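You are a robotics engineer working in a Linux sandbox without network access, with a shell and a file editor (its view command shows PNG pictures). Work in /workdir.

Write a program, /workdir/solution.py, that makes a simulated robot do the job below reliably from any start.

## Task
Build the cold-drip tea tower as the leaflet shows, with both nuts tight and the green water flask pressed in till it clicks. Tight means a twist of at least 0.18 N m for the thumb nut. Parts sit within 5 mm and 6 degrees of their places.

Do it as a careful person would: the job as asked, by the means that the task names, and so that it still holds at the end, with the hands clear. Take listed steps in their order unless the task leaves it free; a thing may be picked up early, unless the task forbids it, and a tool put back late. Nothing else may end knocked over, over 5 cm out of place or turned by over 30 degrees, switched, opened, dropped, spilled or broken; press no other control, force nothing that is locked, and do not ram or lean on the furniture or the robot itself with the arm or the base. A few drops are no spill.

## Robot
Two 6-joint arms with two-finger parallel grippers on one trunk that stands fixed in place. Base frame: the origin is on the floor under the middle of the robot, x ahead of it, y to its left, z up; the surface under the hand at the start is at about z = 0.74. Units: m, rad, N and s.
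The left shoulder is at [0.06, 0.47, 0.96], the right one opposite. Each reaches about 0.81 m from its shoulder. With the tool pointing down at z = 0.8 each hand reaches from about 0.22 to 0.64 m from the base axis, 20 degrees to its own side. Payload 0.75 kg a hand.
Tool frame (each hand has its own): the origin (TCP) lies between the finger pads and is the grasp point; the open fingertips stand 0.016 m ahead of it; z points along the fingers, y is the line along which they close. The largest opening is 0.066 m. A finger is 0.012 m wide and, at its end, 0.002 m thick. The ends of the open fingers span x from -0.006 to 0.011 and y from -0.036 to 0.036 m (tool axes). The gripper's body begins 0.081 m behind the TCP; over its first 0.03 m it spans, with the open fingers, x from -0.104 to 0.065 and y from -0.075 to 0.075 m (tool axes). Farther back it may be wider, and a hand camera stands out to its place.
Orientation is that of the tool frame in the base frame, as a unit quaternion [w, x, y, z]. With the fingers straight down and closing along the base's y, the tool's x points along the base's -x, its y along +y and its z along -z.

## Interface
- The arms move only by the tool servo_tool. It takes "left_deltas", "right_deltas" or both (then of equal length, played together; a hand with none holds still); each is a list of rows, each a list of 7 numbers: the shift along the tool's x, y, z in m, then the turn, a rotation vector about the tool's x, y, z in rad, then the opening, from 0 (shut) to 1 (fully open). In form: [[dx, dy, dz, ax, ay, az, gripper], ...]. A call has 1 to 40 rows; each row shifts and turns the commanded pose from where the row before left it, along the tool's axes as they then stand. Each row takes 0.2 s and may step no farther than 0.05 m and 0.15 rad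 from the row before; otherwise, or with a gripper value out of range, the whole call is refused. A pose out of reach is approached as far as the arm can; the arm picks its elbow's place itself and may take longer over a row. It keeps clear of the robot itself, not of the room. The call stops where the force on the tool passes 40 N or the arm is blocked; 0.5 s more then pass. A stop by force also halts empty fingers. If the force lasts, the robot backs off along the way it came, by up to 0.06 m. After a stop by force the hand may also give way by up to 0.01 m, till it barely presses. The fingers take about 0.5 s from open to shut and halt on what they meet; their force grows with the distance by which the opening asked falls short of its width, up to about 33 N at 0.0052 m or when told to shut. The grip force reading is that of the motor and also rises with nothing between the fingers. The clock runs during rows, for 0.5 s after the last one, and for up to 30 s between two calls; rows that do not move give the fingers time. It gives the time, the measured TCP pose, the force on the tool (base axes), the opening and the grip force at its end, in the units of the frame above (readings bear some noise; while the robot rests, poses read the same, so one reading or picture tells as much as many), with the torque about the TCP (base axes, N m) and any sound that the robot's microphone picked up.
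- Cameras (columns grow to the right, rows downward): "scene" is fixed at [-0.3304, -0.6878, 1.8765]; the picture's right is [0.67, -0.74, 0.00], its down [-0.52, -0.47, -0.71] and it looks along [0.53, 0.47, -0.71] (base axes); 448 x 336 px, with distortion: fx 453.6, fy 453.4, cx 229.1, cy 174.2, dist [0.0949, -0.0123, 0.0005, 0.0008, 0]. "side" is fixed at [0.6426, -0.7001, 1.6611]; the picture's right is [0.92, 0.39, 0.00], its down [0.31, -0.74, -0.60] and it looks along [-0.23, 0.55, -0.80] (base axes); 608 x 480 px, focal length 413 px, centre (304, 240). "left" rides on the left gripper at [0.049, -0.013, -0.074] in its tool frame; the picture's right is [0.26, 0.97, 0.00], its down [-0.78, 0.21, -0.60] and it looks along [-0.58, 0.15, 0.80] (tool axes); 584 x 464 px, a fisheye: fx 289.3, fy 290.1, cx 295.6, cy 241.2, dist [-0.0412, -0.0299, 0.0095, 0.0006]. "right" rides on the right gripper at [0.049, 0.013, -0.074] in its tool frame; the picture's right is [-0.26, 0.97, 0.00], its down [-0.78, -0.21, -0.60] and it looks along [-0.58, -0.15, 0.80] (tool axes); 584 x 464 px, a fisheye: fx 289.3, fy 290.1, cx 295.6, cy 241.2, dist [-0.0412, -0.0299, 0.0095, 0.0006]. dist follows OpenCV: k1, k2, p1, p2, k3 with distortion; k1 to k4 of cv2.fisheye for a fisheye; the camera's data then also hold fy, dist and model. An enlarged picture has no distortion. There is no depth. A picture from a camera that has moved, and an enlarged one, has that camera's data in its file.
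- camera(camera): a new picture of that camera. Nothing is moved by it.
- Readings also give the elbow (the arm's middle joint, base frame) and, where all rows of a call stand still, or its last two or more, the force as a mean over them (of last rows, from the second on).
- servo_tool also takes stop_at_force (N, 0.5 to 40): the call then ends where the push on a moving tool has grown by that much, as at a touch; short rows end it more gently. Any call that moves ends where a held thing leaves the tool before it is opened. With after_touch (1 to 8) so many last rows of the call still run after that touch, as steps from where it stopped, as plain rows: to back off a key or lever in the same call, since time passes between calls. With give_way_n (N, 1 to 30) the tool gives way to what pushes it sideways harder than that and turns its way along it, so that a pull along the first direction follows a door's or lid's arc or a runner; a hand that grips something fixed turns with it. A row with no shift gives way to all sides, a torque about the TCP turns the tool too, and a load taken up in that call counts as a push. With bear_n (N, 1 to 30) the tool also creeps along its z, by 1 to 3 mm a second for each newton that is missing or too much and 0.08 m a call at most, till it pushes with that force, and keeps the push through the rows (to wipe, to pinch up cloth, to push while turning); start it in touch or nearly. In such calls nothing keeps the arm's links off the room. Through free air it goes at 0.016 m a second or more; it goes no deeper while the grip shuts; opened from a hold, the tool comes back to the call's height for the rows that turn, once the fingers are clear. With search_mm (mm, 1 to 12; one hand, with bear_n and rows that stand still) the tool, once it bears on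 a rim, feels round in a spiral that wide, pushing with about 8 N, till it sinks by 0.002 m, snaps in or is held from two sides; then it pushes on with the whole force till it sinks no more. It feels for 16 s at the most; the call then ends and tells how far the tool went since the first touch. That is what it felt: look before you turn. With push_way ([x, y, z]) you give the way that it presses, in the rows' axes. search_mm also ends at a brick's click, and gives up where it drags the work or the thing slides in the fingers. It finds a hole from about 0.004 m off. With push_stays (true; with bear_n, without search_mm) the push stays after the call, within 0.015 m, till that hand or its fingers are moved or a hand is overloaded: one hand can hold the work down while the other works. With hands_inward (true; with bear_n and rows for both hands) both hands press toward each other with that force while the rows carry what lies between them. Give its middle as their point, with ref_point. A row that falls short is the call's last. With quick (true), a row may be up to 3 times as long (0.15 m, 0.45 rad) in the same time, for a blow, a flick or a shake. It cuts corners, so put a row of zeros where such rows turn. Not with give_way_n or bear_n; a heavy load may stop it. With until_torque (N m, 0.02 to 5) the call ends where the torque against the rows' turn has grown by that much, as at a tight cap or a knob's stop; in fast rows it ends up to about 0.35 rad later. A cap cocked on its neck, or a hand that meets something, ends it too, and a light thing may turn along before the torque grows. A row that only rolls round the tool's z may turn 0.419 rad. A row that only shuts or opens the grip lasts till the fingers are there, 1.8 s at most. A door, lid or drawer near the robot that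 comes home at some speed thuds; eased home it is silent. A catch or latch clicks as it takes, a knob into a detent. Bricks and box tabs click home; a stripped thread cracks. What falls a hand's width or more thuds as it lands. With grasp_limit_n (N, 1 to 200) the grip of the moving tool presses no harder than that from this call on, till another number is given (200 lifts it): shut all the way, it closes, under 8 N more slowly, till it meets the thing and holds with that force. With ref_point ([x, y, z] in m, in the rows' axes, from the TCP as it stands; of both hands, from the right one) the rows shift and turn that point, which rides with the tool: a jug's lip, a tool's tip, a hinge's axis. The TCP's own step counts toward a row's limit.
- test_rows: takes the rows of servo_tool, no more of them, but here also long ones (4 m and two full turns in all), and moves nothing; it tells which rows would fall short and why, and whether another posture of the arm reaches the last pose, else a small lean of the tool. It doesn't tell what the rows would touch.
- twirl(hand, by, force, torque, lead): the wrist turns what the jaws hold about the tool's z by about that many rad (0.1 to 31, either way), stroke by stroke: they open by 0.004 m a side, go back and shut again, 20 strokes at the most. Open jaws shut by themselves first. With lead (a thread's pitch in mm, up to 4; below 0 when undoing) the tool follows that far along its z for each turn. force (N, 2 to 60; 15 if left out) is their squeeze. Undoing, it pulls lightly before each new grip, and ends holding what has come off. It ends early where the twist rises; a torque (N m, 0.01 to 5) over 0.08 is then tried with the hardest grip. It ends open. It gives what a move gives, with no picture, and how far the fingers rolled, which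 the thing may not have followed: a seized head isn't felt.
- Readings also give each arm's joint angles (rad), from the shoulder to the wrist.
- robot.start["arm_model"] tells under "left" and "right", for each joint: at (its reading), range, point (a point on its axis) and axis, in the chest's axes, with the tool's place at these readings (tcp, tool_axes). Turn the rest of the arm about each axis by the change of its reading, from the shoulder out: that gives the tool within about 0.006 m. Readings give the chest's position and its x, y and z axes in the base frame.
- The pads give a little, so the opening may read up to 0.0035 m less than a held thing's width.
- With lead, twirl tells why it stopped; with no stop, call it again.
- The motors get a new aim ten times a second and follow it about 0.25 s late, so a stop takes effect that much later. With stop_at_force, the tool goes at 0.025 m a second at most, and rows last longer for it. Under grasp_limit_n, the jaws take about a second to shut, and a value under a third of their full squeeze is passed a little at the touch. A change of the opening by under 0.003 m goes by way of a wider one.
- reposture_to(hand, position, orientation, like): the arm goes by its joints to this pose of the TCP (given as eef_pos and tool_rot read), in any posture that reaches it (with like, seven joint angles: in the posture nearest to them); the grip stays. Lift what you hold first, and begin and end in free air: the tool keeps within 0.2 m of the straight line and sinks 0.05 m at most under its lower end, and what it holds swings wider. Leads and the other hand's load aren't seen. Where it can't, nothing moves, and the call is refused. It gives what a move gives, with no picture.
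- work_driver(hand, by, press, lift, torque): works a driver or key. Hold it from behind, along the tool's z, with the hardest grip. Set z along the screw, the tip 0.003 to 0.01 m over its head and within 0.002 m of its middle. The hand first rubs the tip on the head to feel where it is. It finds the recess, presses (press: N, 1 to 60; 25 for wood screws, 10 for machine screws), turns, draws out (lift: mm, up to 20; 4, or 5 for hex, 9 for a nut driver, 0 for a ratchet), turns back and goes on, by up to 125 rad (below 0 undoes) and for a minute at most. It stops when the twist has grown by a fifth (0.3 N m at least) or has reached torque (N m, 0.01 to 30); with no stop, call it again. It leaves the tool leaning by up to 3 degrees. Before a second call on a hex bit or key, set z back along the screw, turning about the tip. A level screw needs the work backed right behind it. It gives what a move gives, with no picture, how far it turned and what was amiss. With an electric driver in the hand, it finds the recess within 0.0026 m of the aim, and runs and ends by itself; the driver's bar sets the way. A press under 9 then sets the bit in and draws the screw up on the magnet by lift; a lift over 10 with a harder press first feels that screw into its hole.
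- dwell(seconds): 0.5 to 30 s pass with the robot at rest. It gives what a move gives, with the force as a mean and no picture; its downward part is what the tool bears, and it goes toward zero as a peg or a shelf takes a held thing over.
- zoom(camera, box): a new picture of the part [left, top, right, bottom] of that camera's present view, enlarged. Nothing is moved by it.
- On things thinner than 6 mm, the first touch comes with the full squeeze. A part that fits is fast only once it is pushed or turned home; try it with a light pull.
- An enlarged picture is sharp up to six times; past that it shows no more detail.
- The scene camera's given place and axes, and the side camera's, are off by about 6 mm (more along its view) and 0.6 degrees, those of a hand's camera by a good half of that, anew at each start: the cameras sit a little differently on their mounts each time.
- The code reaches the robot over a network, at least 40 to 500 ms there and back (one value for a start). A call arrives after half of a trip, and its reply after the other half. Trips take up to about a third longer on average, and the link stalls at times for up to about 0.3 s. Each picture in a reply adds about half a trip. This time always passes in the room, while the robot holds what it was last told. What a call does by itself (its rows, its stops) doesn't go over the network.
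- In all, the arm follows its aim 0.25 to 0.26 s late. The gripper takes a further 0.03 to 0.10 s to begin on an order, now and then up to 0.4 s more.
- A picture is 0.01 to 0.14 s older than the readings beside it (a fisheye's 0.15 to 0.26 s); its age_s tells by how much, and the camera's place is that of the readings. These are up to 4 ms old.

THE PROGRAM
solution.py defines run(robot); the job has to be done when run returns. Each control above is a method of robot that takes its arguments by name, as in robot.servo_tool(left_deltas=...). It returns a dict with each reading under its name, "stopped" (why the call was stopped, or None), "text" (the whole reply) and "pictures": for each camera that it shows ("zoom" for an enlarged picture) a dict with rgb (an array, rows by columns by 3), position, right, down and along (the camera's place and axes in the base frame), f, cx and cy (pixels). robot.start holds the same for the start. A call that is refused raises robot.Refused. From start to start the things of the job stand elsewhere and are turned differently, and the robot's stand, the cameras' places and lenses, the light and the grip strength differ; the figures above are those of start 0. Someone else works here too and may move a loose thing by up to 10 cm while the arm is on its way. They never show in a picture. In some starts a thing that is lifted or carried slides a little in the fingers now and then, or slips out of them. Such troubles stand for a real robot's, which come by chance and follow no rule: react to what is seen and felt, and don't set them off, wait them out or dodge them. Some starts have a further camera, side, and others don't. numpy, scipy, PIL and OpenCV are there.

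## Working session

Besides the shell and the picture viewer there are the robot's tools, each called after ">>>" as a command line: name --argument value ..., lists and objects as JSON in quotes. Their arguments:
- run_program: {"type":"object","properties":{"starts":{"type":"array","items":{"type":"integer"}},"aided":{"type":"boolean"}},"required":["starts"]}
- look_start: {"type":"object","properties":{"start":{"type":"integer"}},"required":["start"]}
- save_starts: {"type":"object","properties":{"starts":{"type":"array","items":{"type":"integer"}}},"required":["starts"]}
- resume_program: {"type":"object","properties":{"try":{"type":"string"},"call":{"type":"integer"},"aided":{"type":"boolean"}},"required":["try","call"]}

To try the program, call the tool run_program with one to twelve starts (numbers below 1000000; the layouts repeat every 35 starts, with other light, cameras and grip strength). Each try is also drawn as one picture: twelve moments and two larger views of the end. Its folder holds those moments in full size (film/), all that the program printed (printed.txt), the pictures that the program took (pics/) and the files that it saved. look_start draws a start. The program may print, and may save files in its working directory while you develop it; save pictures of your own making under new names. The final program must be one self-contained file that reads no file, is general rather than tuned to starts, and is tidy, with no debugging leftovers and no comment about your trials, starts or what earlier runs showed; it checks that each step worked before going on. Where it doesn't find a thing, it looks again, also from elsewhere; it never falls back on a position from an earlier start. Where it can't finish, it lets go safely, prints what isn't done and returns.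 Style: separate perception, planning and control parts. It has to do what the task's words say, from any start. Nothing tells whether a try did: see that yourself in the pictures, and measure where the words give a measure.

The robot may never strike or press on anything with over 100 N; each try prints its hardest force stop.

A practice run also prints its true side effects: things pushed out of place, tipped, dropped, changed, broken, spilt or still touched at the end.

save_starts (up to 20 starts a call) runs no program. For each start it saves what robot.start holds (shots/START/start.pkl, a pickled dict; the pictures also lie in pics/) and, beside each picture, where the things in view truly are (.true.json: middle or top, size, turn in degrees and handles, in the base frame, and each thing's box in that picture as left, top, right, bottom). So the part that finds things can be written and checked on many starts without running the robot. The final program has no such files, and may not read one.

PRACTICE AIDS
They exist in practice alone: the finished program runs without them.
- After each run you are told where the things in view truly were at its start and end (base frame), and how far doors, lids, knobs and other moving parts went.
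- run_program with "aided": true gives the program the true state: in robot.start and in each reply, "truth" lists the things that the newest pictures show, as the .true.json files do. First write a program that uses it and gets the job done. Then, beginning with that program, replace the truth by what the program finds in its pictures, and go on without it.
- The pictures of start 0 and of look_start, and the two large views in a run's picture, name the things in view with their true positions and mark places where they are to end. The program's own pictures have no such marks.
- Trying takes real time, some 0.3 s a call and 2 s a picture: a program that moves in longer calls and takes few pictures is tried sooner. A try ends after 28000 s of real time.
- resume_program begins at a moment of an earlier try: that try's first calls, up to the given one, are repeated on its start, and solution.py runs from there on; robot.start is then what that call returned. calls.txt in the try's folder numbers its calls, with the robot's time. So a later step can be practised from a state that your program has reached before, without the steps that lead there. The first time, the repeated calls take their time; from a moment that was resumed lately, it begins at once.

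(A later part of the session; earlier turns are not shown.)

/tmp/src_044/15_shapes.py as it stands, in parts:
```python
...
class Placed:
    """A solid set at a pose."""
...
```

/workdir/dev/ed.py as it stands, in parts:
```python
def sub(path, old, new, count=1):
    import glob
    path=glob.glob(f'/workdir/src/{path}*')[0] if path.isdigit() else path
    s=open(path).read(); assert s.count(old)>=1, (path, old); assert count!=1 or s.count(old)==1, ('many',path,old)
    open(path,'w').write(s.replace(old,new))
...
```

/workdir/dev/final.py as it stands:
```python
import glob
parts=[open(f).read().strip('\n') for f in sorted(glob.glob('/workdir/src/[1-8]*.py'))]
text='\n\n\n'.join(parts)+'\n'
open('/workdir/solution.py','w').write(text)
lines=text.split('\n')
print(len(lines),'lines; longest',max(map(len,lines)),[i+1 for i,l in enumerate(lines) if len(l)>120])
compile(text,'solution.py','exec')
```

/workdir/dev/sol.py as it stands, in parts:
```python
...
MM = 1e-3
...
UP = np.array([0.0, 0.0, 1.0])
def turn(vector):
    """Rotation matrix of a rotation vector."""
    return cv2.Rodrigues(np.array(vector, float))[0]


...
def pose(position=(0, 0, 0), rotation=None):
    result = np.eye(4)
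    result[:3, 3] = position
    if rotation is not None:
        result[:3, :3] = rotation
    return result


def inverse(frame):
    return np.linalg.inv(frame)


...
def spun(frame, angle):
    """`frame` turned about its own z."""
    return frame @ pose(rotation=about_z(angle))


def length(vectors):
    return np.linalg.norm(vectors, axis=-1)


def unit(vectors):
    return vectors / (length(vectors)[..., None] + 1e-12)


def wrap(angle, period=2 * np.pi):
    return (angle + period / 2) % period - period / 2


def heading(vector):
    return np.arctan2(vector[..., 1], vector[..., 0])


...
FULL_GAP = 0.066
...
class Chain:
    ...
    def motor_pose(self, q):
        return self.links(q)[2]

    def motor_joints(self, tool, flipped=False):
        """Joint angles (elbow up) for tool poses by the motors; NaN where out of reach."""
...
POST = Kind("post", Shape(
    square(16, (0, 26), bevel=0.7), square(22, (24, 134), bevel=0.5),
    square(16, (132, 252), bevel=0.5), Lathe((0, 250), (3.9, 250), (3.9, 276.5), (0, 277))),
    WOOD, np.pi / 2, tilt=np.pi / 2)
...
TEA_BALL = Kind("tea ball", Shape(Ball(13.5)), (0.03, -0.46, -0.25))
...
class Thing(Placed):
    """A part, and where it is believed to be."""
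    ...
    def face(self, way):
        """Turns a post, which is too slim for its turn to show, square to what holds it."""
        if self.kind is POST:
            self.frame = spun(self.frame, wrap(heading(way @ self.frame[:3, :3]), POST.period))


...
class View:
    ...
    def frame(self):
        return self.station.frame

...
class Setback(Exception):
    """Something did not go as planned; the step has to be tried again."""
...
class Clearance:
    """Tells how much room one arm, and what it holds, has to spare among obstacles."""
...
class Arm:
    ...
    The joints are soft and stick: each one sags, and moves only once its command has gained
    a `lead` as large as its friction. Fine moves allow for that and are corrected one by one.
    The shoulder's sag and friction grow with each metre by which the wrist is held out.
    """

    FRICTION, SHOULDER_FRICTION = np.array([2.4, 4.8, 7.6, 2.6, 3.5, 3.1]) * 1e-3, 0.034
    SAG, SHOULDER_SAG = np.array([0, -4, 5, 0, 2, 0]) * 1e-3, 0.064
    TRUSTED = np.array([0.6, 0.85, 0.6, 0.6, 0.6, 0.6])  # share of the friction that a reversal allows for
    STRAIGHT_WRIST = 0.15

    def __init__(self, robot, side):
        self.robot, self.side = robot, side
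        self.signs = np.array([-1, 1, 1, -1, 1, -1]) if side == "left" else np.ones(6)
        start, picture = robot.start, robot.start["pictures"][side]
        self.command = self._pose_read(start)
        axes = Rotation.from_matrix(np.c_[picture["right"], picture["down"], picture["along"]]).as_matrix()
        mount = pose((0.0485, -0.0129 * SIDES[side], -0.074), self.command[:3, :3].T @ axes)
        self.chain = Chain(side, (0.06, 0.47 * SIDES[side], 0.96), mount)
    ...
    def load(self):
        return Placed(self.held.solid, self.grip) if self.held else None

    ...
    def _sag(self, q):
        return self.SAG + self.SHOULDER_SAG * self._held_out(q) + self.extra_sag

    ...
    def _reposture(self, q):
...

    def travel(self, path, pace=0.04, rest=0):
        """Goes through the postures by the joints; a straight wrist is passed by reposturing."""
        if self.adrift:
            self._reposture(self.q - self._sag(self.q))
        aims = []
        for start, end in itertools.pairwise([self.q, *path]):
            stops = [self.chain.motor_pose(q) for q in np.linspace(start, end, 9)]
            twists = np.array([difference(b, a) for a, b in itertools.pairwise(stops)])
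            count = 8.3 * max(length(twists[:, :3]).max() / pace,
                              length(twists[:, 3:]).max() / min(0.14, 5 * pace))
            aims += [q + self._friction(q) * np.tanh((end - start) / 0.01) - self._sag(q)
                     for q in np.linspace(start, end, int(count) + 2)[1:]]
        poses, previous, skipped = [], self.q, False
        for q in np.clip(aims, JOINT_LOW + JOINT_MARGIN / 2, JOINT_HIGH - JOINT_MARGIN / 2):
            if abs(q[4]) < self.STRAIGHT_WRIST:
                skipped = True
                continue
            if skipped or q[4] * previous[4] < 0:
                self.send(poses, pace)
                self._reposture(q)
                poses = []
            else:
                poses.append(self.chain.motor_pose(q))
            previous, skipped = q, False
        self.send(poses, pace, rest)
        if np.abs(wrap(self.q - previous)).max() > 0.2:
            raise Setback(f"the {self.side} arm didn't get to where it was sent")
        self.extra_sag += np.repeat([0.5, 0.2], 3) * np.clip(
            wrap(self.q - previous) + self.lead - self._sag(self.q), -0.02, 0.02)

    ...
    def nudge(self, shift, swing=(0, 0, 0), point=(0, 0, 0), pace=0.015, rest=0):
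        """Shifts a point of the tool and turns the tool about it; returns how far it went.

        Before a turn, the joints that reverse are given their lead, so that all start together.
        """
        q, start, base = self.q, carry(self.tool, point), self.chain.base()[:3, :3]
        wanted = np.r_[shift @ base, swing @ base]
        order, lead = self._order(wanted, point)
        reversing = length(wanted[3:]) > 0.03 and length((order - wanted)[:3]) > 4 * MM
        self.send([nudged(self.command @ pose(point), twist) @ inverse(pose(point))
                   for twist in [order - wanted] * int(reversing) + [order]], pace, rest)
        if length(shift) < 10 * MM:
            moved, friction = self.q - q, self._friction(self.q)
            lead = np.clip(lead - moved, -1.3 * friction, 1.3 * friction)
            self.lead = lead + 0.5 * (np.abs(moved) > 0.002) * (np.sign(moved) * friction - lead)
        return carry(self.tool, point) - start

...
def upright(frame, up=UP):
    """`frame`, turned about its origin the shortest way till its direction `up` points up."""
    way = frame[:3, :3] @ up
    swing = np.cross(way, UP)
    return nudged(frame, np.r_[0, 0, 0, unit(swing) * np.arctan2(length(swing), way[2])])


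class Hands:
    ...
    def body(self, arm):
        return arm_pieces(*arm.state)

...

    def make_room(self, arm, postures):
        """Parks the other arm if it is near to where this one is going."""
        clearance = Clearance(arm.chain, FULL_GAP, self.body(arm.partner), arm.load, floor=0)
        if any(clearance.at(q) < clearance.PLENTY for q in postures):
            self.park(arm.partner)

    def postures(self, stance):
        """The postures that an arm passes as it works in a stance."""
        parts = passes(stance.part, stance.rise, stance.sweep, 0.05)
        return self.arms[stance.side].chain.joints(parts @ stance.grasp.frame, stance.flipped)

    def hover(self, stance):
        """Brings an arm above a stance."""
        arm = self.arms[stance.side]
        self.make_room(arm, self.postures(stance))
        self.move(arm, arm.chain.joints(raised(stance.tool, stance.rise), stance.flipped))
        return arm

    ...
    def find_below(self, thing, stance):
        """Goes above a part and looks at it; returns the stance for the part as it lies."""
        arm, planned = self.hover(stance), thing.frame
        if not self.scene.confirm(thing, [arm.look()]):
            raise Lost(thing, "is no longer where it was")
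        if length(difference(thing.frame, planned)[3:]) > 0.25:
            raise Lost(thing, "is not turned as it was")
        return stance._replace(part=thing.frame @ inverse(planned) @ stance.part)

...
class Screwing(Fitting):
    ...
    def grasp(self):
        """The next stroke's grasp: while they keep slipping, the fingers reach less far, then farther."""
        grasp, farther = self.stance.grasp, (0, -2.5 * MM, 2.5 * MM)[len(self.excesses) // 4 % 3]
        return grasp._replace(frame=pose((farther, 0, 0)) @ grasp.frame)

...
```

```bash
cd /workdir; cat > /tmp/e6.py <<'EOF'
from ed import *
sub('20','''        """Turns a post, which is too slim for its turn to show, square to what holds it."""
        if self.kind is POST:
            self.frame = spun(self.frame, wrap(heading(way @ self.frame[:3, :3]), POST.period))
''','''        """Settles a turn that doesn't show: a post is square to what holds it, a ball always upright."""
        if self.kind is POST:
            self.frame = spun(self.frame, wrap(heading(way @ self.frame[:3, :3]), POST.period))
        elif self.kind is TEA_BALL:
            self.frame = pose(self.middle - self.solid.middle)
''')
sub('60','''    STRAIGHT_WRIST = 0.15
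''','''    STRAIGHT_WRIST, STRAIGHT_ELBOW = 0.15, 0.25
''')
sub('60','''    def travel(self, path, pace=0.04, rest=0):
        """Goes through the postures by the joints; a straight wrist is passed by reposturing."""
        if self.adrift:
            self._reposture(self.q - self._sag(self.q))
''','''    def _regain_command(self):
        """Sets the command anew; an elbow that has been stretched straight is bent again."""
        q = self.q - self._sag(self.q)
        if self.q[2] < self.STRAIGHT_ELBOW:
            tool = self.chain.motor_pose(q)
            q = self.chain.motor_joints(pose(unit(self.chain.shoulder - tool[:3, 3]) * 6 * MM) @ tool, q[4] < 0)
        self._reposture(q)

    def travel(self, path, pace=0.04, rest=0):
        """Goes through the postures by the joints; a straight wrist is passed by reposturing."""
        if self.adrift or self.q[2] < self.STRAIGHT_ELBOW:
            self._regain_command()
''')
sub('60','''        if length(shift) < 10 * MM:
            moved,''','''        if self.q[2] < self.STRAIGHT_ELBOW:
            self._regain_command()
            raise Setback(f"the {self.side} arm is at the end of its reach")
        if length(shift) < 10 * MM:
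            moved,''')
sub('65','''    def make_room(self, arm, postures):
        """Parks the other arm if it is near to where this one is going."""
        clearance = Clearance(arm.chain, FULL_GAP, self.body(arm.partner), arm.load, floor=0)
''','''    def make_room(self, arm, postures, load=None):
        """Parks the other arm if it is near to where this one, or its load, is going."""
        clearance = Clearance(arm.chain, FULL_GAP, self.body(arm.partner), arm.load or load, floor=0)
''')
sub('65','''    def hover(self, stance):
        """Brings an arm above a stance."""
        arm = self.arms[stance.side]
        self.make_room(arm, self.postures(stance))
''','''    def hover(self, stance, load=None):
        """Brings an arm above a stance, in which it may take up a load."""
        arm = self.arms[stance.side]
        self.make_room(arm, self.postures(stance), load)
''')
sub('65','''        arm, planned = self.hover(stance), thing.frame
''','''        arm, planned = self.hover(stance, Placed(thing.solid, inverse(stance.grasp.frame))), thing.frame
''')
EOF
./q /tmp/e6.py; ./p -c "
from sol import *
print(TEA_BALL.shape.middle, TEA_BALL.period, hasattr(Placed,'__len__'))
t=Thing(TEA_BALL,pose([.5,0,1],turn([.3,.2,.1])));m=t.middle;t.face(UP);print(m,t.middle,t.frame)
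"; grep -n "class Placed" -A22 src/15_shapes.py; grep -n "self.middle" src/15_shapes.py; ./q dev/final.py
```

```text
[0.     0.     0.0135] 0.0 False
[ 0.50283759 -0.00382273  1.01263269] [ 0.50283759 -0.00382273  1.01263269] [[ 1.          0.          0.          0.50283759]
 [ 0.          1.          0.         -0.00382273]
 [ 0.          0.          1.          0.99913269]
 [ 0.          0.          0.          1.        ]]
196:class Placed:
197-    """A solid set at a pose."""
198-
199-    def __init__(self, solid, frame):
200-        self.solid, self.frame = solid, frame
201-
202-    @property
203-    def middle(self):
204-        return carry(self.frame, self.solid.middle)
205-
206-    def distance(self, points):
207-        return self.solid.distance(within(self.frame, points))
208-
209-    def hides(self, points, eye, margin):
210-        return self.solid.hides(within(self.frame, points), within(self.frame, eye), margin)
211-
212-    def edges(self, eye, step):
213-        points, tangents = self.solid.edges(within(self.frame, eye), step)
214-        return carry(self.frame, points), tangents @ self.frame[:3, :3].T
215-
216-    def skin(self, step):
217-        return carry(self.frame, self.solid.skin(step))
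218-
169:        self.middle = (self.corners.min(0) + self.corners.max(0)) / 2
170:        self.reach = length(self.corners - self.middle).max()
226:        self.middle = (self.skin.min(0) + self.skin.max(0)) / 2 * UP
228:        self.reach = length(self.skin - self.middle).max()
245:        ahead = ((self.middle - points) * way).sum(1)
246:        chord = (self.reach + 3 * MM) ** 2 - length(self.middle - points) ** 2 + ahead ** 2
2917 lines; longest 120 []
```

>>> run_program --starts '[167,202,237]'

```text
start 167: the program ran to its end; ended at 2606 s after 1629 calls; force stops 0; side effects: none; picture: runs/045_start167/film.png
truly, at the start (base frame, m): tower post middle [0.489, 0.139, 0.751], turned -92.0 degrees; tower post middle [0.57, 0.204, 0.751], turned -94.0 degrees; square-holed shelf middle [0.591, -0.143, 0.746], turned 1.0 degrees; round-holed shelf middle [0.587, -0.257, 0.746], turned -1.0 degrees; glass carafe middle [0.691, 0.283, 0.782], turned -170.0 degrees; china funnel middle [0.473, 0.398, 0.75], turned -102.0 degrees; leaf chamber middle [0.628, 0.387, 0.777], turned -6.0 degrees; tall sieve middle [0.392, 0.299, 0.769], turned -44.0 degrees; rolled tea ball middle [0.41, 0.062, 0.754], turned 19.0 degrees; drip spreader middle [0.62, -0.413, 0.748], turned 111.0 degrees; brass dripper middle [0.438, -0.184, 0.76], turned -145.0 degrees; walnut lid middle [0.49, -0.391, 0.753], turned 110.0 degrees; thumb nut middle [0.362, 0.198, 0.753], turned -18.0 degrees; thumb nut middle [0.369, -0.226, 0.753], turned -100.0 degrees; green water flask middle [0.779, -0.304, 0.784], turned 90.0 degrees; tiny dish middle [0.41, -0.075, 0.746], turned -90.0 degrees
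truly, at the end (base frame, m): tower post middle [0.58, -0.068, 0.885], turned -92.0 degrees; tower post middle [0.58, 0.068, 0.885], turned -92.0 degrees; square-holed shelf middle [0.58, 0.0, 0.886], turned -90.0 degrees; round-holed shelf middle [0.58, 0.001, 1.004], turned 90.0 degrees; glass carafe middle [0.58, 0.0, 0.808], turned 164.0 degrees; china funnel middle [0.581, 0.0, 0.852], turned -104.0 degrees; leaf chamber middle [0.58, 0.001, 0.915], turned 34.0 degrees; tall sieve middle [0.579, 0.001, 0.933], turned 59.0 degrees; rolled tea ball middle [0.579, 0.001, 0.922], turned -22.0 degrees; drip spreader middle [0.578, 0.001, 0.965], turned 70.0 degrees; brass dripper middle [0.574, 0.0, 1.012], turned -85.0 degrees; walnut lid middle [0.579, 0.0, 1.114], turned 141.0 degrees; thumb nut middle [0.58, 0.068, 1.023], turned -108.0 degrees; thumb nut middle [0.58, -0.068, 1.023], turned 153.0 degrees; green water flask middle [0.579, 0.001, 1.063], turned 149.0 degrees
The tower is built.

start 202: the program ran to its end; ended at 2552 s after 1566 calls; force stops 0; side effects: none; picture: runs/045_start202/film.png
truly, at the start (base frame, m): tower post middle [0.489, 0.138, 0.751], turned -92.0 degrees; tower post middle [0.57, 0.204, 0.751], turned -94.0 degrees; square-holed shelf middle [0.591, -0.143, 0.746], turned 1.0 degrees; round-holed shelf middle [0.587, -0.257, 0.746], turned -1.0 degrees; glass carafe middle [0.691, 0.283, 0.782], turned -170.0 degrees; china funnel middle [0.473, 0.398, 0.75], turned -102.0 degrees; leaf chamber middle [0.628, 0.387, 0.777], turned -6.0 degrees; tall sieve middle [0.392, 0.299, 0.769], turned -44.0 degrees; rolled tea ball middle [0.41, 0.062, 0.754], turned 18.0 degrees; drip spreader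 middle [0.619, -0.413, 0.748], turned 111.0 degrees; brass dripper middle [0.438, -0.184, 0.76], turned -145.0 degrees; walnut lid middle [0.49, -0.391, 0.753], turned 110.0 degrees; thumb nut middle [0.362, 0.198, 0.753], turned -18.0 degrees; thumb nut middle [0.369, -0.226, 0.753], turned -100.0 degrees; green water flask middle [0.779, -0.304, 0.784], turned 90.0 degrees; tiny dish middle [0.41, -0.075, 0.746], turned -90.0 degrees
truly, at the end (base frame, m): tower post middle [0.58, -0.068, 0.884], turned -91.0 degrees; tower post middle [0.58, 0.068, 0.885], turned -92.0 degrees; square-holed shelf middle [0.58, 0.0, 0.886], turned -90.0 degrees; round-holed shelf middle [0.58, 0.0, 1.004], turned 91.0 degrees; glass carafe middle [0.58, -0.001, 0.808], turned 164.0 degrees; china funnel middle [0.581, -0.001, 0.852], turned -104.0 degrees; leaf chamber middle [0.58, 0.0, 0.915], turned 35.0 degrees; tall sieve middle [0.581, -0.001, 0.933], turned 62.0 degrees; drip spreader middle [0.582, 0.0, 0.965], turned 72.0 degrees; brass dripper middle [0.574, 0.0, 1.012], turned -89.0 degrees; walnut lid middle [0.579, 0.001, 1.114], turned 141.0 degrees; thumb nut middle [0.58, 0.068, 1.023], turned -107.0 degrees; thumb nut middle [0.58, -0.068, 1.023], turned 138.0 degrees; green water flask middle [0.579, 0.0, 1.063], turned 148.0 degrees
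The tower is built.

start 237: the program ran to its end; ended at 2752 s after 1931 calls; force stops 0; side effects: none; picture: runs/045_start237/film.png
truly, at the start (base frame, m): tower post middle [0.489, 0.138, 0.751], turned -92.0 degrees; tower post middle [0.57, 0.204, 0.751], turned -94.0 degrees; square-holed shelf middle [0.591, -0.143, 0.746], turned 1.0 degrees; round-holed shelf middle [0.587, -0.257, 0.746], turned -1.0 degrees; glass carafe middle [0.691, 0.283, 0.782], turned -170.0 degrees; china funnel middle [0.473, 0.398, 0.75], turned -102.0 degrees; leaf chamber middle [0.628, 0.387, 0.777], turned -6.0 degrees; tall sieve middle [0.392, 0.299, 0.769], turned -44.0 degrees; rolled tea ball middle [0.41, 0.062, 0.754], turned 18.0 degrees; drip spreader middle [0.619, -0.413, 0.748], turned 111.0 degrees; brass dripper middle [0.438, -0.184, 0.76], turned -145.0 degrees; walnut lid middle [0.49, -0.391, 0.753], turned 110.0 degrees; thumb nut middle [0.362, 0.198, 0.753], turned -18.0 degrees; thumb nut middle [0.369, -0.226, 0.753], turned -100.0 degrees; green water flask middle [0.779, -0.304, 0.784], turned 90.0 degrees; tiny dish middle [0.41, -0.075, 0.746], turned -90.0 degrees
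truly, at the end (base frame, m): tower post middle [0.58, -0.068, 0.884], turned -91.0 degrees; tower post middle [0.58, 0.068, 0.884], turned -92.0 degrees; square-holed shelf middle [0.58, 0.0, 0.886], turned 90.0 degrees; round-holed shelf middle [0.58, 0.001, 1.004], turned 90.0 degrees; glass carafe middle [0.581, -0.001, 0.808], turned 164.0 degrees; china funnel middle [0.58, 0.0, 0.852], turned -105.0 degrees; leaf chamber middle [0.58, 0.001, 0.914], turned 35.0 degrees; tall sieve middle [0.58, 0.002, 0.933], turned 62.0 degrees; rolled tea ball middle [0.58, 0.003, 0.922], turned -18.0 degrees; drip spreader middle [0.58, 0.002, 0.964], turned 72.0 degrees; brass dripper middle [0.574, 0.0, 1.012], turned -89.0 degrees; walnut lid middle [0.579, 0.0, 1.114], turned 141.0 degrees; thumb nut middle [0.58, 0.068, 1.023], turned -105.0 degrees; thumb nut middle [0.58, -0.068, 1.023], turned 154.0 degrees; green water flask middle [0.58, 0.0, 1.063], turned 147.0 degrees
Setback: the post doesn't go in
Setback: the post doesn't go in
The tower is built.
```

>>> run_program --starts '[1023,1024,1025,1026,1027,1028,1030]'

```text
start 1023: the program ran to its end; ended at 2029 s after 1660 calls; force stops 0; side effects: none; picture: runs/046_start1023/film.png
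truly, at the start (base frame, m): tower post middle [0.487, 0.156, 0.751], turned -92.0 degrees; tower post middle [0.495, 0.2, 0.751], turned -90.0 degrees; square-holed shelf middle [0.43, -0.192, 0.746], turned 1.0 degrees; round-holed shelf middle [0.679, -0.21, 0.746], turned 9.0 degrees; glass carafe middle [0.609, 0.407, 0.782], turned -152.0 degrees; china funnel middle [0.42, 0.39, 0.75], turned -51.0 degrees; leaf chamber middle [0.422, 0.264, 0.777], turned 89.0 degrees; tall sieve middle [0.317, 0.272, 0.769], turned 59.0 degrees; rolled tea ball middle [0.424, -0.039, 0.754], turned -141.0 degrees; drip spreader middle [0.456, -0.289, 0.748], turned -6.0 degrees; brass dripper middle [0.338, -0.381, 0.76], turned -123.0 degrees; walnut lid middle [0.573, -0.416, 0.753], turned 124.0 degrees; thumb nut middle [0.332, 0.059, 0.753], turned -106.0 degrees; thumb nut middle [0.409, 0.055, 0.753], turned -63.0 degrees; green water flask middle [0.706, -0.375, 0.784], turned -2.0 degrees; tiny dish middle [0.36, -0.075, 0.746], turned -90.0 degrees
truly, at the end (base frame, m): tower post middle [0.53, 0.068, 0.885], turned -92.0 degrees; tower post middle [0.53, -0.068, 0.885], turned 179.0 degrees; square-holed shelf middle [0.53, 0.0, 0.886], turned 90.0 degrees; round-holed shelf middle [0.53, 0.0, 1.004], turned 91.0 degrees; glass carafe middle [0.53, -0.001, 0.808], turned -85.0 degrees; china funnel middle [0.53, 0.0, 0.852], turned -40.0 degrees; leaf chamber middle [0.531, 0.0, 0.915], turned -151.0 degrees; tall sieve middle [0.531, 0.0, 0.933], turned -172.0 degrees; rolled tea ball middle [0.531, -0.006, 0.921], turned -115.0 degrees; drip spreader middle [0.532, 0.0, 0.965], turned -105.0 degrees; brass dripper middle [0.524, 0.0, 1.012], turned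 -91.0 degrees; walnut lid middle [0.53, -0.001, 1.114], turned 164.0 degrees; thumb nut middle [0.53, -0.068, 1.023], turned 169.0 degrees; thumb nut middle [0.53, 0.068, 1.023], turned -161.0 degrees; green water flask middle [0.53, 0.0, 1.063], turned 4.0 degrees
Setback: the post doesn't go in
The tower is built.

start 1024: the program ran to its end; ended at 1772 s after 1454 calls; force stops 0; side effects: none; picture: runs/046_start1024/film.png
truly, at the start (base frame, m): tower post middle [0.441, 0.193, 0.751], turned -90.0 degrees; tower post middle [0.437, 0.252, 0.751], turned -89.0 degrees; square-holed shelf middle [0.49, -0.141, 0.746], turned 2.0 degrees; round-holed shelf middle [0.509, -0.24, 0.746], turned 13.0 degrees; glass carafe middle [0.284, 0.507, 0.782], turned 118.0 degrees; china funnel middle [0.361, 0.366, 0.75], turned -96.0 degrees; leaf chamber middle [0.457, 0.324, 0.777], turned 132.0 degrees; tall sieve middle [0.397, 0.542, 0.769], turned -66.0 degrees; rolled tea ball middle [0.288, 0.123, 0.754], turned 142.0 degrees; drip spreader middle [0.285, -0.294, 0.748], turned 148.0 degrees; brass dripper middle [0.261, -0.175, 0.76], turned 20.0 degrees; walnut lid middle [0.506, -0.353, 0.753], turned 9.0 degrees; thumb nut middle [0.316, -0.095, 0.753], turned 118.0 degrees; thumb nut middle [0.284, 0.305, 0.753], turned 152.0 degrees; green water flask middle [0.668, -0.217, 0.784], turned -56.0 degrees; tiny dish middle [0.31, -0.025, 0.746], turned -90.0 degrees
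truly, at the end (base frame, m): tower post middle [0.48, -0.018, 0.885], turned 179.0 degrees; tower post middle [0.48, 0.118, 0.885], turned -91.0 degrees; square-holed shelf middle [0.48, 0.05, 0.886], turned 90.0 degrees; round-holed shelf middle [0.479, 0.05, 1.004], turned 90.0 degrees; glass carafe middle [0.481, 0.05, 0.808], turned -4.0 degrees; china funnel middle [0.48, 0.051, 0.852], turned 178.0 degrees; leaf chamber middle [0.48, 0.05, 0.915], turned 62.0 degrees; tall sieve middle [0.48, 0.051, 0.933], turned 162.0 degrees; rolled tea ball middle [0.481, 0.051, 0.922], turned -68.0 degrees; drip spreader middle [0.481, 0.051, 0.965], turned 56.0 degrees; brass dripper middle [0.474, 0.049, 1.012], turned -88.0 degrees; walnut lid middle [0.48, 0.05, 1.114], turned 45.0 degrees; thumb nut middle [0.48, -0.017, 1.023], turned -13.0 degrees; thumb nut middle [0.48, 0.118, 1.023], turned -107.0 degrees; green water flask middle [0.479, 0.049, 1.063], turned 2.0 degrees
Setback: the glass carafe is no longer where it was
The tower is built.

start 1025: the program ran to its end; ended at 2185 s after 1462 calls; force stops 0; side effects: none; picture: runs/046_start1025/film.png
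truly, at the start (base frame, m): tower post middle [0.513, 0.16, 0.751], turned -90.0 degrees; tower post middle [0.493, 0.21, 0.751], turned -87.0 degrees; square-holed shelf middle [0.509, -0.153, 0.746], turned -7.0 degrees; round-holed shelf middle [0.539, -0.243, 0.746], turned 4.0 degrees; glass carafe middle [0.588, 0.306, 0.782], turned 56.0 degrees; china funnel middle [0.393, 0.38, 0.75], turned 127.0 degrees; leaf chamber middle [0.467, 0.282, 0.777], turned 57.0 degrees; tall sieve middle [0.506, 0.495, 0.769], turned 111.0 degrees; rolled tea ball middle [0.32, -0.242, 0.754], turned 30.0 degrees; drip spreader middle [0.397, -0.322, 0.748], turned 70.0 degrees; brass dripper middle [0.376, 0.083, 0.76], turned -14.0 degrees; walnut lid middle [0.353, -0.433, 0.753], turned 24.0 degrees; thumb nut middle [0.31, -0.006, 0.753], turned 61.0 degrees; thumb nut middle [0.315, 0.287, 0.753], turned -68.0 degrees; green water flask middle [0.554, -0.33, 0.784], turned -74.0 degrees; tiny dish middle [0.36, -0.075, 0.746], turned -90.0 degrees
truly, at the end (base frame, m): tower post middle [0.53, -0.068, 0.885], turned 179.0 degrees; tower post middle [0.53, 0.068, 0.885], turned -92.0 degrees; square-holed shelf middle [0.53, 0.0, 0.886], turned 90.0 degrees; round-holed shelf middle [0.53, 0.0, 1.004], turned 91.0 degrees; glass carafe middle [0.53, 0.0, 0.808], turned 14.0 degrees; china funnel middle [0.53, 0.0, 0.852], turned 141.0 degrees; leaf chamber middle [0.53, 0.0, 0.915], turned 7.0 degrees; tall sieve middle [0.53, -0.001, 0.933], turned 17.0 degrees; rolled tea ball middle [0.532, 0.005, 0.921], turned -39.0 degrees; drip spreader middle [0.531, -0.002, 0.965], turned 61.0 degrees; brass dripper middle [0.523, 0.0, 1.012], turned -89.0 degrees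; walnut lid middle [0.528, 0.0, 1.114], turned 2.0 degrees; thumb nut middle [0.53, -0.067, 1.023], turned -37.0 degrees; thumb nut middle [0.53, 0.068, 1.023], turned 73.0 degrees; green water flask middle [0.529, 0.0, 1.063], turned 16.0 degrees
The tower is built.

start 1026: the program ran to its end; ended at 1779 s after 1378 calls; force stops 0; side effects: none; picture: runs/046_start1026/film.png
truly, at the start (base frame, m): tower post middle [0.449, 0.106, 0.751], turned -91.0 degrees; tower post middle [0.445, 0.149, 0.751], turned -90.0 degrees; square-holed shelf middle [0.496, -0.205, 0.746], turned 2.0 degrees; round-holed shelf middle [0.683, -0.197, 0.746], turned 111.0 degrees; glass carafe middle [0.467, 0.396, 0.782], turned -96.0 degrees; china funnel middle [0.293, 0.369, 0.75], turned -4.0 degrees; leaf chamber middle [0.57, 0.285, 0.777], turned -39.0 degrees; tall sieve middle [0.416, 0.297, 0.769], turned 154.0 degrees; rolled tea ball middle [0.359, -0.053, 0.754], turned 39.0 degrees; drip spreader middle [0.471, -0.334, 0.748], turned -179.0 degrees; brass dripper middle [0.391, -0.307, 0.76], turned -70.0 degrees; walnut lid middle [0.308, -0.266, 0.753], turned -9.0 degrees; thumb nut middle [0.356, 0.205, 0.753], turned 30.0 degrees; thumb nut middle [0.347, 0.022, 0.753], turned -2.0 degrees; green water flask middle [0.29, -0.385, 0.784], turned 168.0 degrees; tiny dish middle [0.31, -0.125, 0.746], turned -90.0 degrees
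truly, at the end (base frame, m): tower post middle [0.48, 0.018, 0.885], turned 178.0 degrees; tower post middle [0.48, -0.118, 0.885], turned 180.0 degrees; square-holed shelf middle [0.48, -0.05, 0.886], turned 90.0 degrees; round-holed shelf middle [0.48, -0.05, 1.004], turned 91.0 degrees; glass carafe middle [0.48, -0.05, 0.808], turned -1.0 degrees; china funnel middle [0.481, -0.05, 0.852], turned 90.0 degrees; leaf chamber middle [0.48, -0.049, 0.915], turned 36.0 degrees; tall sieve middle [0.481, -0.049, 0.933], turned -95.0 degrees; rolled tea ball middle [0.481, -0.05, 0.922], turned 120.0 degrees; drip spreader middle [0.481, -0.05, 0.965], turned 74.0 degrees; brass dripper middle [0.474, -0.051, 1.012], turned -88.0 degrees; walnut lid middle [0.48, -0.051, 1.114], turned -109.0 degrees; thumb nut middle [0.48, 0.018, 1.023], turned -98.0 degrees; thumb nut middle [0.48, -0.118, 1.023], turned -67.0 degrees; green water flask middle [0.48, -0.05, 1.063], turned 29.0 degrees
The tower is built.

start 1027: the program ran to its end; ended at 1951 s after 1477 calls; force stops 0; side effects: none; picture: runs/046_start1027/film.png
truly, at the start (base frame, m): tower post middle [0.441, 0.09, 0.751], turned -92.0 degrees; tower post middle [0.442, 0.152, 0.751], turned -92.0 degrees; square-holed shelf middle [0.441, -0.219, 0.746], turned -8.0 degrees; round-holed shelf middle [0.666, -0.319, 0.746], turned -2.0 degrees; glass carafe middle [0.575, 0.23, 0.782], turned 151.0 degrees; china funnel middle [0.524, 0.36, 0.75], turned -11.0 degrees; leaf chamber middle [0.314, 0.234, 0.777], turned -116.0 degrees; tall sieve middle [0.35, 0.368, 0.769], turned -74.0 degrees; rolled tea ball middle [0.608, -0.119, 0.754], turned 166.0 degrees; drip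 spreader middle [0.287, -0.245, 0.748], turned -104.0 degrees; brass dripper middle [0.383, -0.429, 0.76], turned 11.0 degrees; walnut lid middle [0.519, -0.446, 0.753], turned 31.0 degrees; thumb nut middle [0.38, 0.026, 0.753], turned 85.0 degrees; thumb nut middle [0.305, 0.019, 0.753], turned -164.0 degrees; green water flask middle [0.66, -0.428, 0.784], turned -151.0 degrees; tiny dish middle [0.31, -0.125, 0.746], turned -90.0 degrees
truly, at the end (base frame, m): tower post middle [0.48, 0.018, 0.885], turned 178.0 degrees; tower post middle [0.48, -0.118, 0.885], turned 179.0 degrees; square-holed shelf middle [0.48, -0.05, 0.886], turned 90.0 degrees; round-holed shelf middle [0.479, -0.05, 1.004], turned 90.0 degrees; glass carafe middle [0.479, -0.05, 0.808], turned 110.0 degrees; china funnel middle [0.479, -0.05, 0.852], turned 156.0 degrees; leaf chamber middle [0.48, -0.049, 0.915], turned 27.0 degrees; tall sieve middle [0.48, -0.05, 0.933], turned -166.0 degrees; rolled tea ball middle [0.48, -0.055, 0.921], turned 2.0 degrees; drip spreader middle [0.48, -0.049, 0.965], turned 62.0 degrees; brass dripper middle [0.473, -0.051, 1.012], turned -91.0 degrees; walnut lid middle [0.478, -0.051, 1.114], turned -3.0 degrees; thumb nut middle [0.48, 0.018, 1.023], turned 15.0 degrees; thumb nut middle [0.48, -0.118, 1.023], turned 111.0 degrees; green water flask middle [0.479, -0.051, 1.063], turned -151.0 degrees
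Setback: the china funnel slipped out of the fingers
Setback: the china funnel isn't where it was left
Setback: the tea ball slipped out of the fingers
The tower is built.

start 1028: the program ran to its end; ended at 2086 s after 1430 calls; force stops 0; side effects: none; picture: runs/046_start1028/film.png
truly, at the start (base frame, m): tower post middle [0.442, 0.096, 0.751], turned -88.0 degrees; tower post middle [0.454, 0.147, 0.751], turned -88.0 degrees; square-holed shelf middle [0.595, -0.438, 0.746], turned 36.0 degrees; round-holed shelf middle [0.645, -0.226, 0.746], turned 116.0 degrees; glass carafe middle [0.564, 0.212, 0.782], turned 96.0 degrees; china funnel middle [0.314, 0.279, 0.75], turned 1.0 degrees; leaf chamber middle [0.437, 0.222, 0.777], turned -38.0 degrees; tall sieve middle [0.464, 0.341, 0.769], turned 106.0 degrees; rolled tea ball middle [0.281, -0.365, 0.754], turned 168.0 degrees; drip spreader middle [0.35, -0.044, 0.748], turned -25.0 degrees; brass dripper middle [0.367, -0.226, 0.76], turned 174.0 degrees; walnut lid middle [0.346, -0.455, 0.753], turned 125.0 degrees; thumb nut middle [0.273, -0.279, 0.753], turned 108.0 degrees; thumb nut middle [0.466, -0.244, 0.753], turned -174.0 degrees; green water flask middle [0.382, -0.317, 0.784], turned -89.0 degrees; marble plinth middle [0.48, -0.05, 0.755], turned -90.0 degrees
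truly, at the end (base frame, m): tower post middle [0.48, -0.118, 0.885], turned 179.0 degrees; tower post middle [0.48, 0.018, 0.885], turned -92.0 degrees; square-holed shelf middle [0.48, -0.05, 0.886], turned 90.0 degrees; round-holed shelf middle [0.48, -0.05, 1.004], turned 91.0 degrees; glass carafe middle [0.48, -0.049, 0.808], turned 177.0 degrees; china funnel middle [0.48, -0.049, 0.852], turned 77.0 degrees; leaf chamber middle [0.48, -0.05, 0.915], turned -84.0 degrees; tall sieve middle [0.48, -0.05, 0.933], turned -152.0 degrees; rolled tea ball middle [0.48, -0.051, 0.922], turned 37.0 degrees; drip spreader middle [0.48, -0.05, 0.965], turned 40.0 degrees; brass dripper middle [0.474, -0.051, 1.012], turned -89.0 degrees; walnut lid middle [0.479, -0.051, 1.114], turned -72.0 degrees; thumb nut middle [0.48, 0.018, 1.023], turned -136.0 degrees; thumb nut middle [0.48, -0.118, 1.023], turned 44.0 degrees; green water flask middle [0.479, -0.051, 1.063], turned -9.0 degrees
Setback: the round-holed shelf isn't where it was left
Setback: the brass dripper is not turned as it was
The tower is built.

start 1030: the program ran to its end; ended at 2216 s after 1449 calls; force stops 0; side effects: none; picture: runs/046_start1030/film.png
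truly, at the start (base frame, m): tower post middle [0.514, 0.024, 0.751], turned -91.0 degrees; tower post middle [0.452, 0.108, 0.751], turned -95.0 degrees; square-holed shelf middle [0.444, -0.279, 0.746], turned -7.0 degrees; round-holed shelf middle [0.665, -0.276, 0.746], turned -165.0 degrees; glass carafe middle [0.6, 0.201, 0.782], turned -130.0 degrees; china funnel middle [0.404, 0.219, 0.75], turned 4.0 degrees; leaf chamber middle [0.607, 0.29, 0.777], turned 100.0 degrees; tall sieve middle [0.316, 0.299, 0.769], turned -2.0 degrees; rolled tea ball middle [0.296, -0.203, 0.754], turned -115.0 degrees; drip spreader middle [0.433, -0.417, 0.748], turned 9.0 degrees; brass dripper middle [0.482, -0.524, 0.76], turned -35.0 degrees; walnut lid middle [0.724, -0.436, 0.753], turned 77.0 degrees; thumb nut middle [0.31, 0.045, 0.753], turned 66.0 degrees; thumb nut middle [0.657, -0.043, 0.753], turned 47.0 degrees; green water flask middle [0.568, -0.475, 0.784], turned 97.0 degrees; tiny dish middle [0.36, -0.175, 0.746], turned -90.0 degrees
truly, at the end (base frame, m): tower post middle [0.53, -0.168, 0.885], turned -91.0 degrees; tower post middle [0.53, -0.032, 0.885], turned 178.0 degrees; square-holed shelf middle [0.53, -0.1, 0.886], turned 90.0 degrees; round-holed shelf middle [0.53, -0.1, 1.004], turned -89.0 degrees; glass carafe middle [0.53, -0.099, 0.808], turned 76.0 degrees; china funnel middle [0.531, -0.099, 0.852], turned -125.0 degrees; leaf chamber middle [0.53, -0.1, 0.915], turned 99.0 degrees; tall sieve middle [0.53, -0.1, 0.933], turned 56.0 degrees; rolled tea ball middle [0.528, -0.099, 0.922], turned 54.0 degrees; drip spreader middle [0.53, -0.099, 0.965], turned 154.0 degrees; brass dripper middle [0.524, -0.101, 1.012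], turned -90.0 degrees; walnut lid middle [0.53, -0.101, 1.114], turned 142.0 degrees; thumb nut middle [0.53, -0.168, 1.023], turned 50.0 degrees; thumb nut middle [0.53, -0.032, 1.023], turned 159.0 degrees; green water flask middle [0.53, -0.101, 1.063], turned -148.0 degrees
Setback: the drip spreader is no longer where it was
The tower is built.
```

```bash
cd /workdir; cmp solution.py runs/046_start1023/solution.py && cmp solution.py runs/045_start202/solution.py && echo same; grep -n -i "open(\|truth\|pickle\|start [0-9]\|trial\|debug" solution.py; timeout 60 python -c "
import cv2,numpy as np,glob
ims=[cv2.resize(cv2.imread(sorted(glob.glob(d+'/film/*'))[-1]),(336,252)) for d in sorted(glob.glob('runs/045_*')+glob.glob('runs/046_*'))]
ims+=[0*ims[0]]*2
cv2.imwrite('/tmp/a.png',np.vstack([np.hstack(ims[i:i+4]) for i in (0,4,8)]))"
```

```text
same
```

View /tmp/a.png

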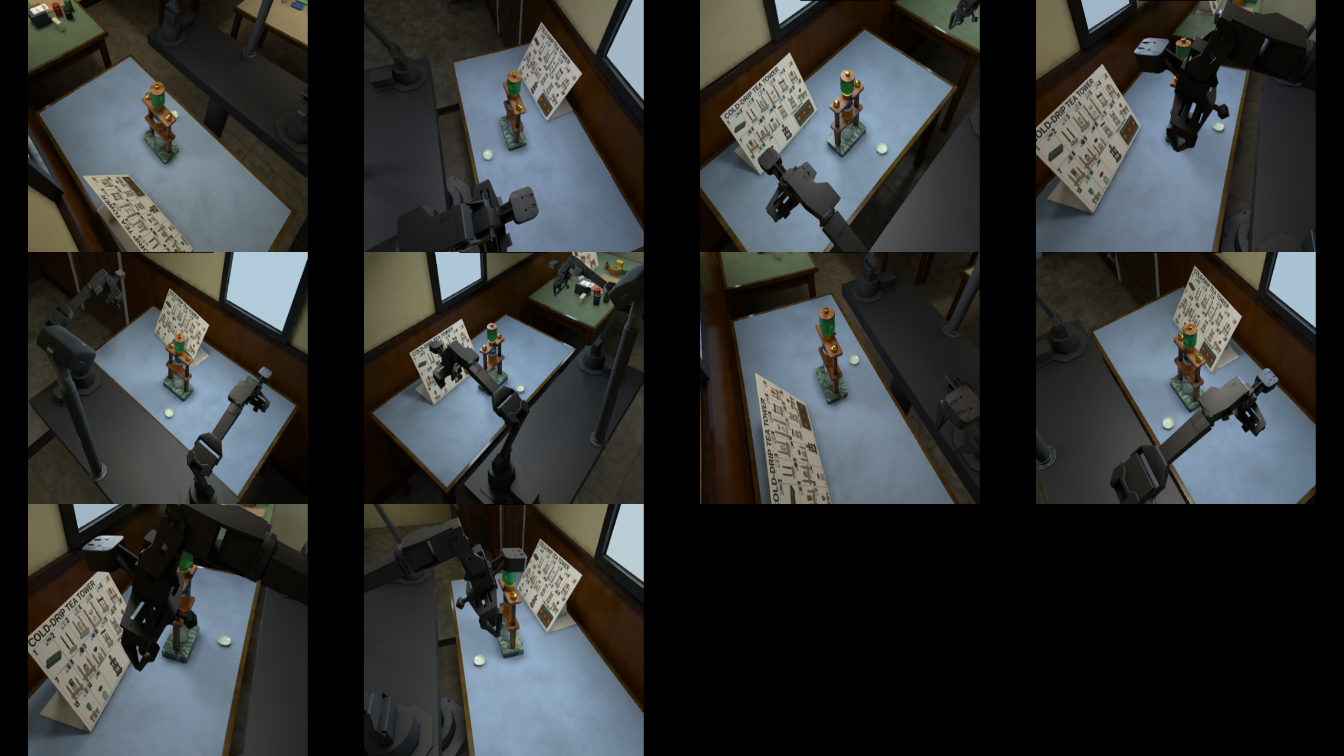

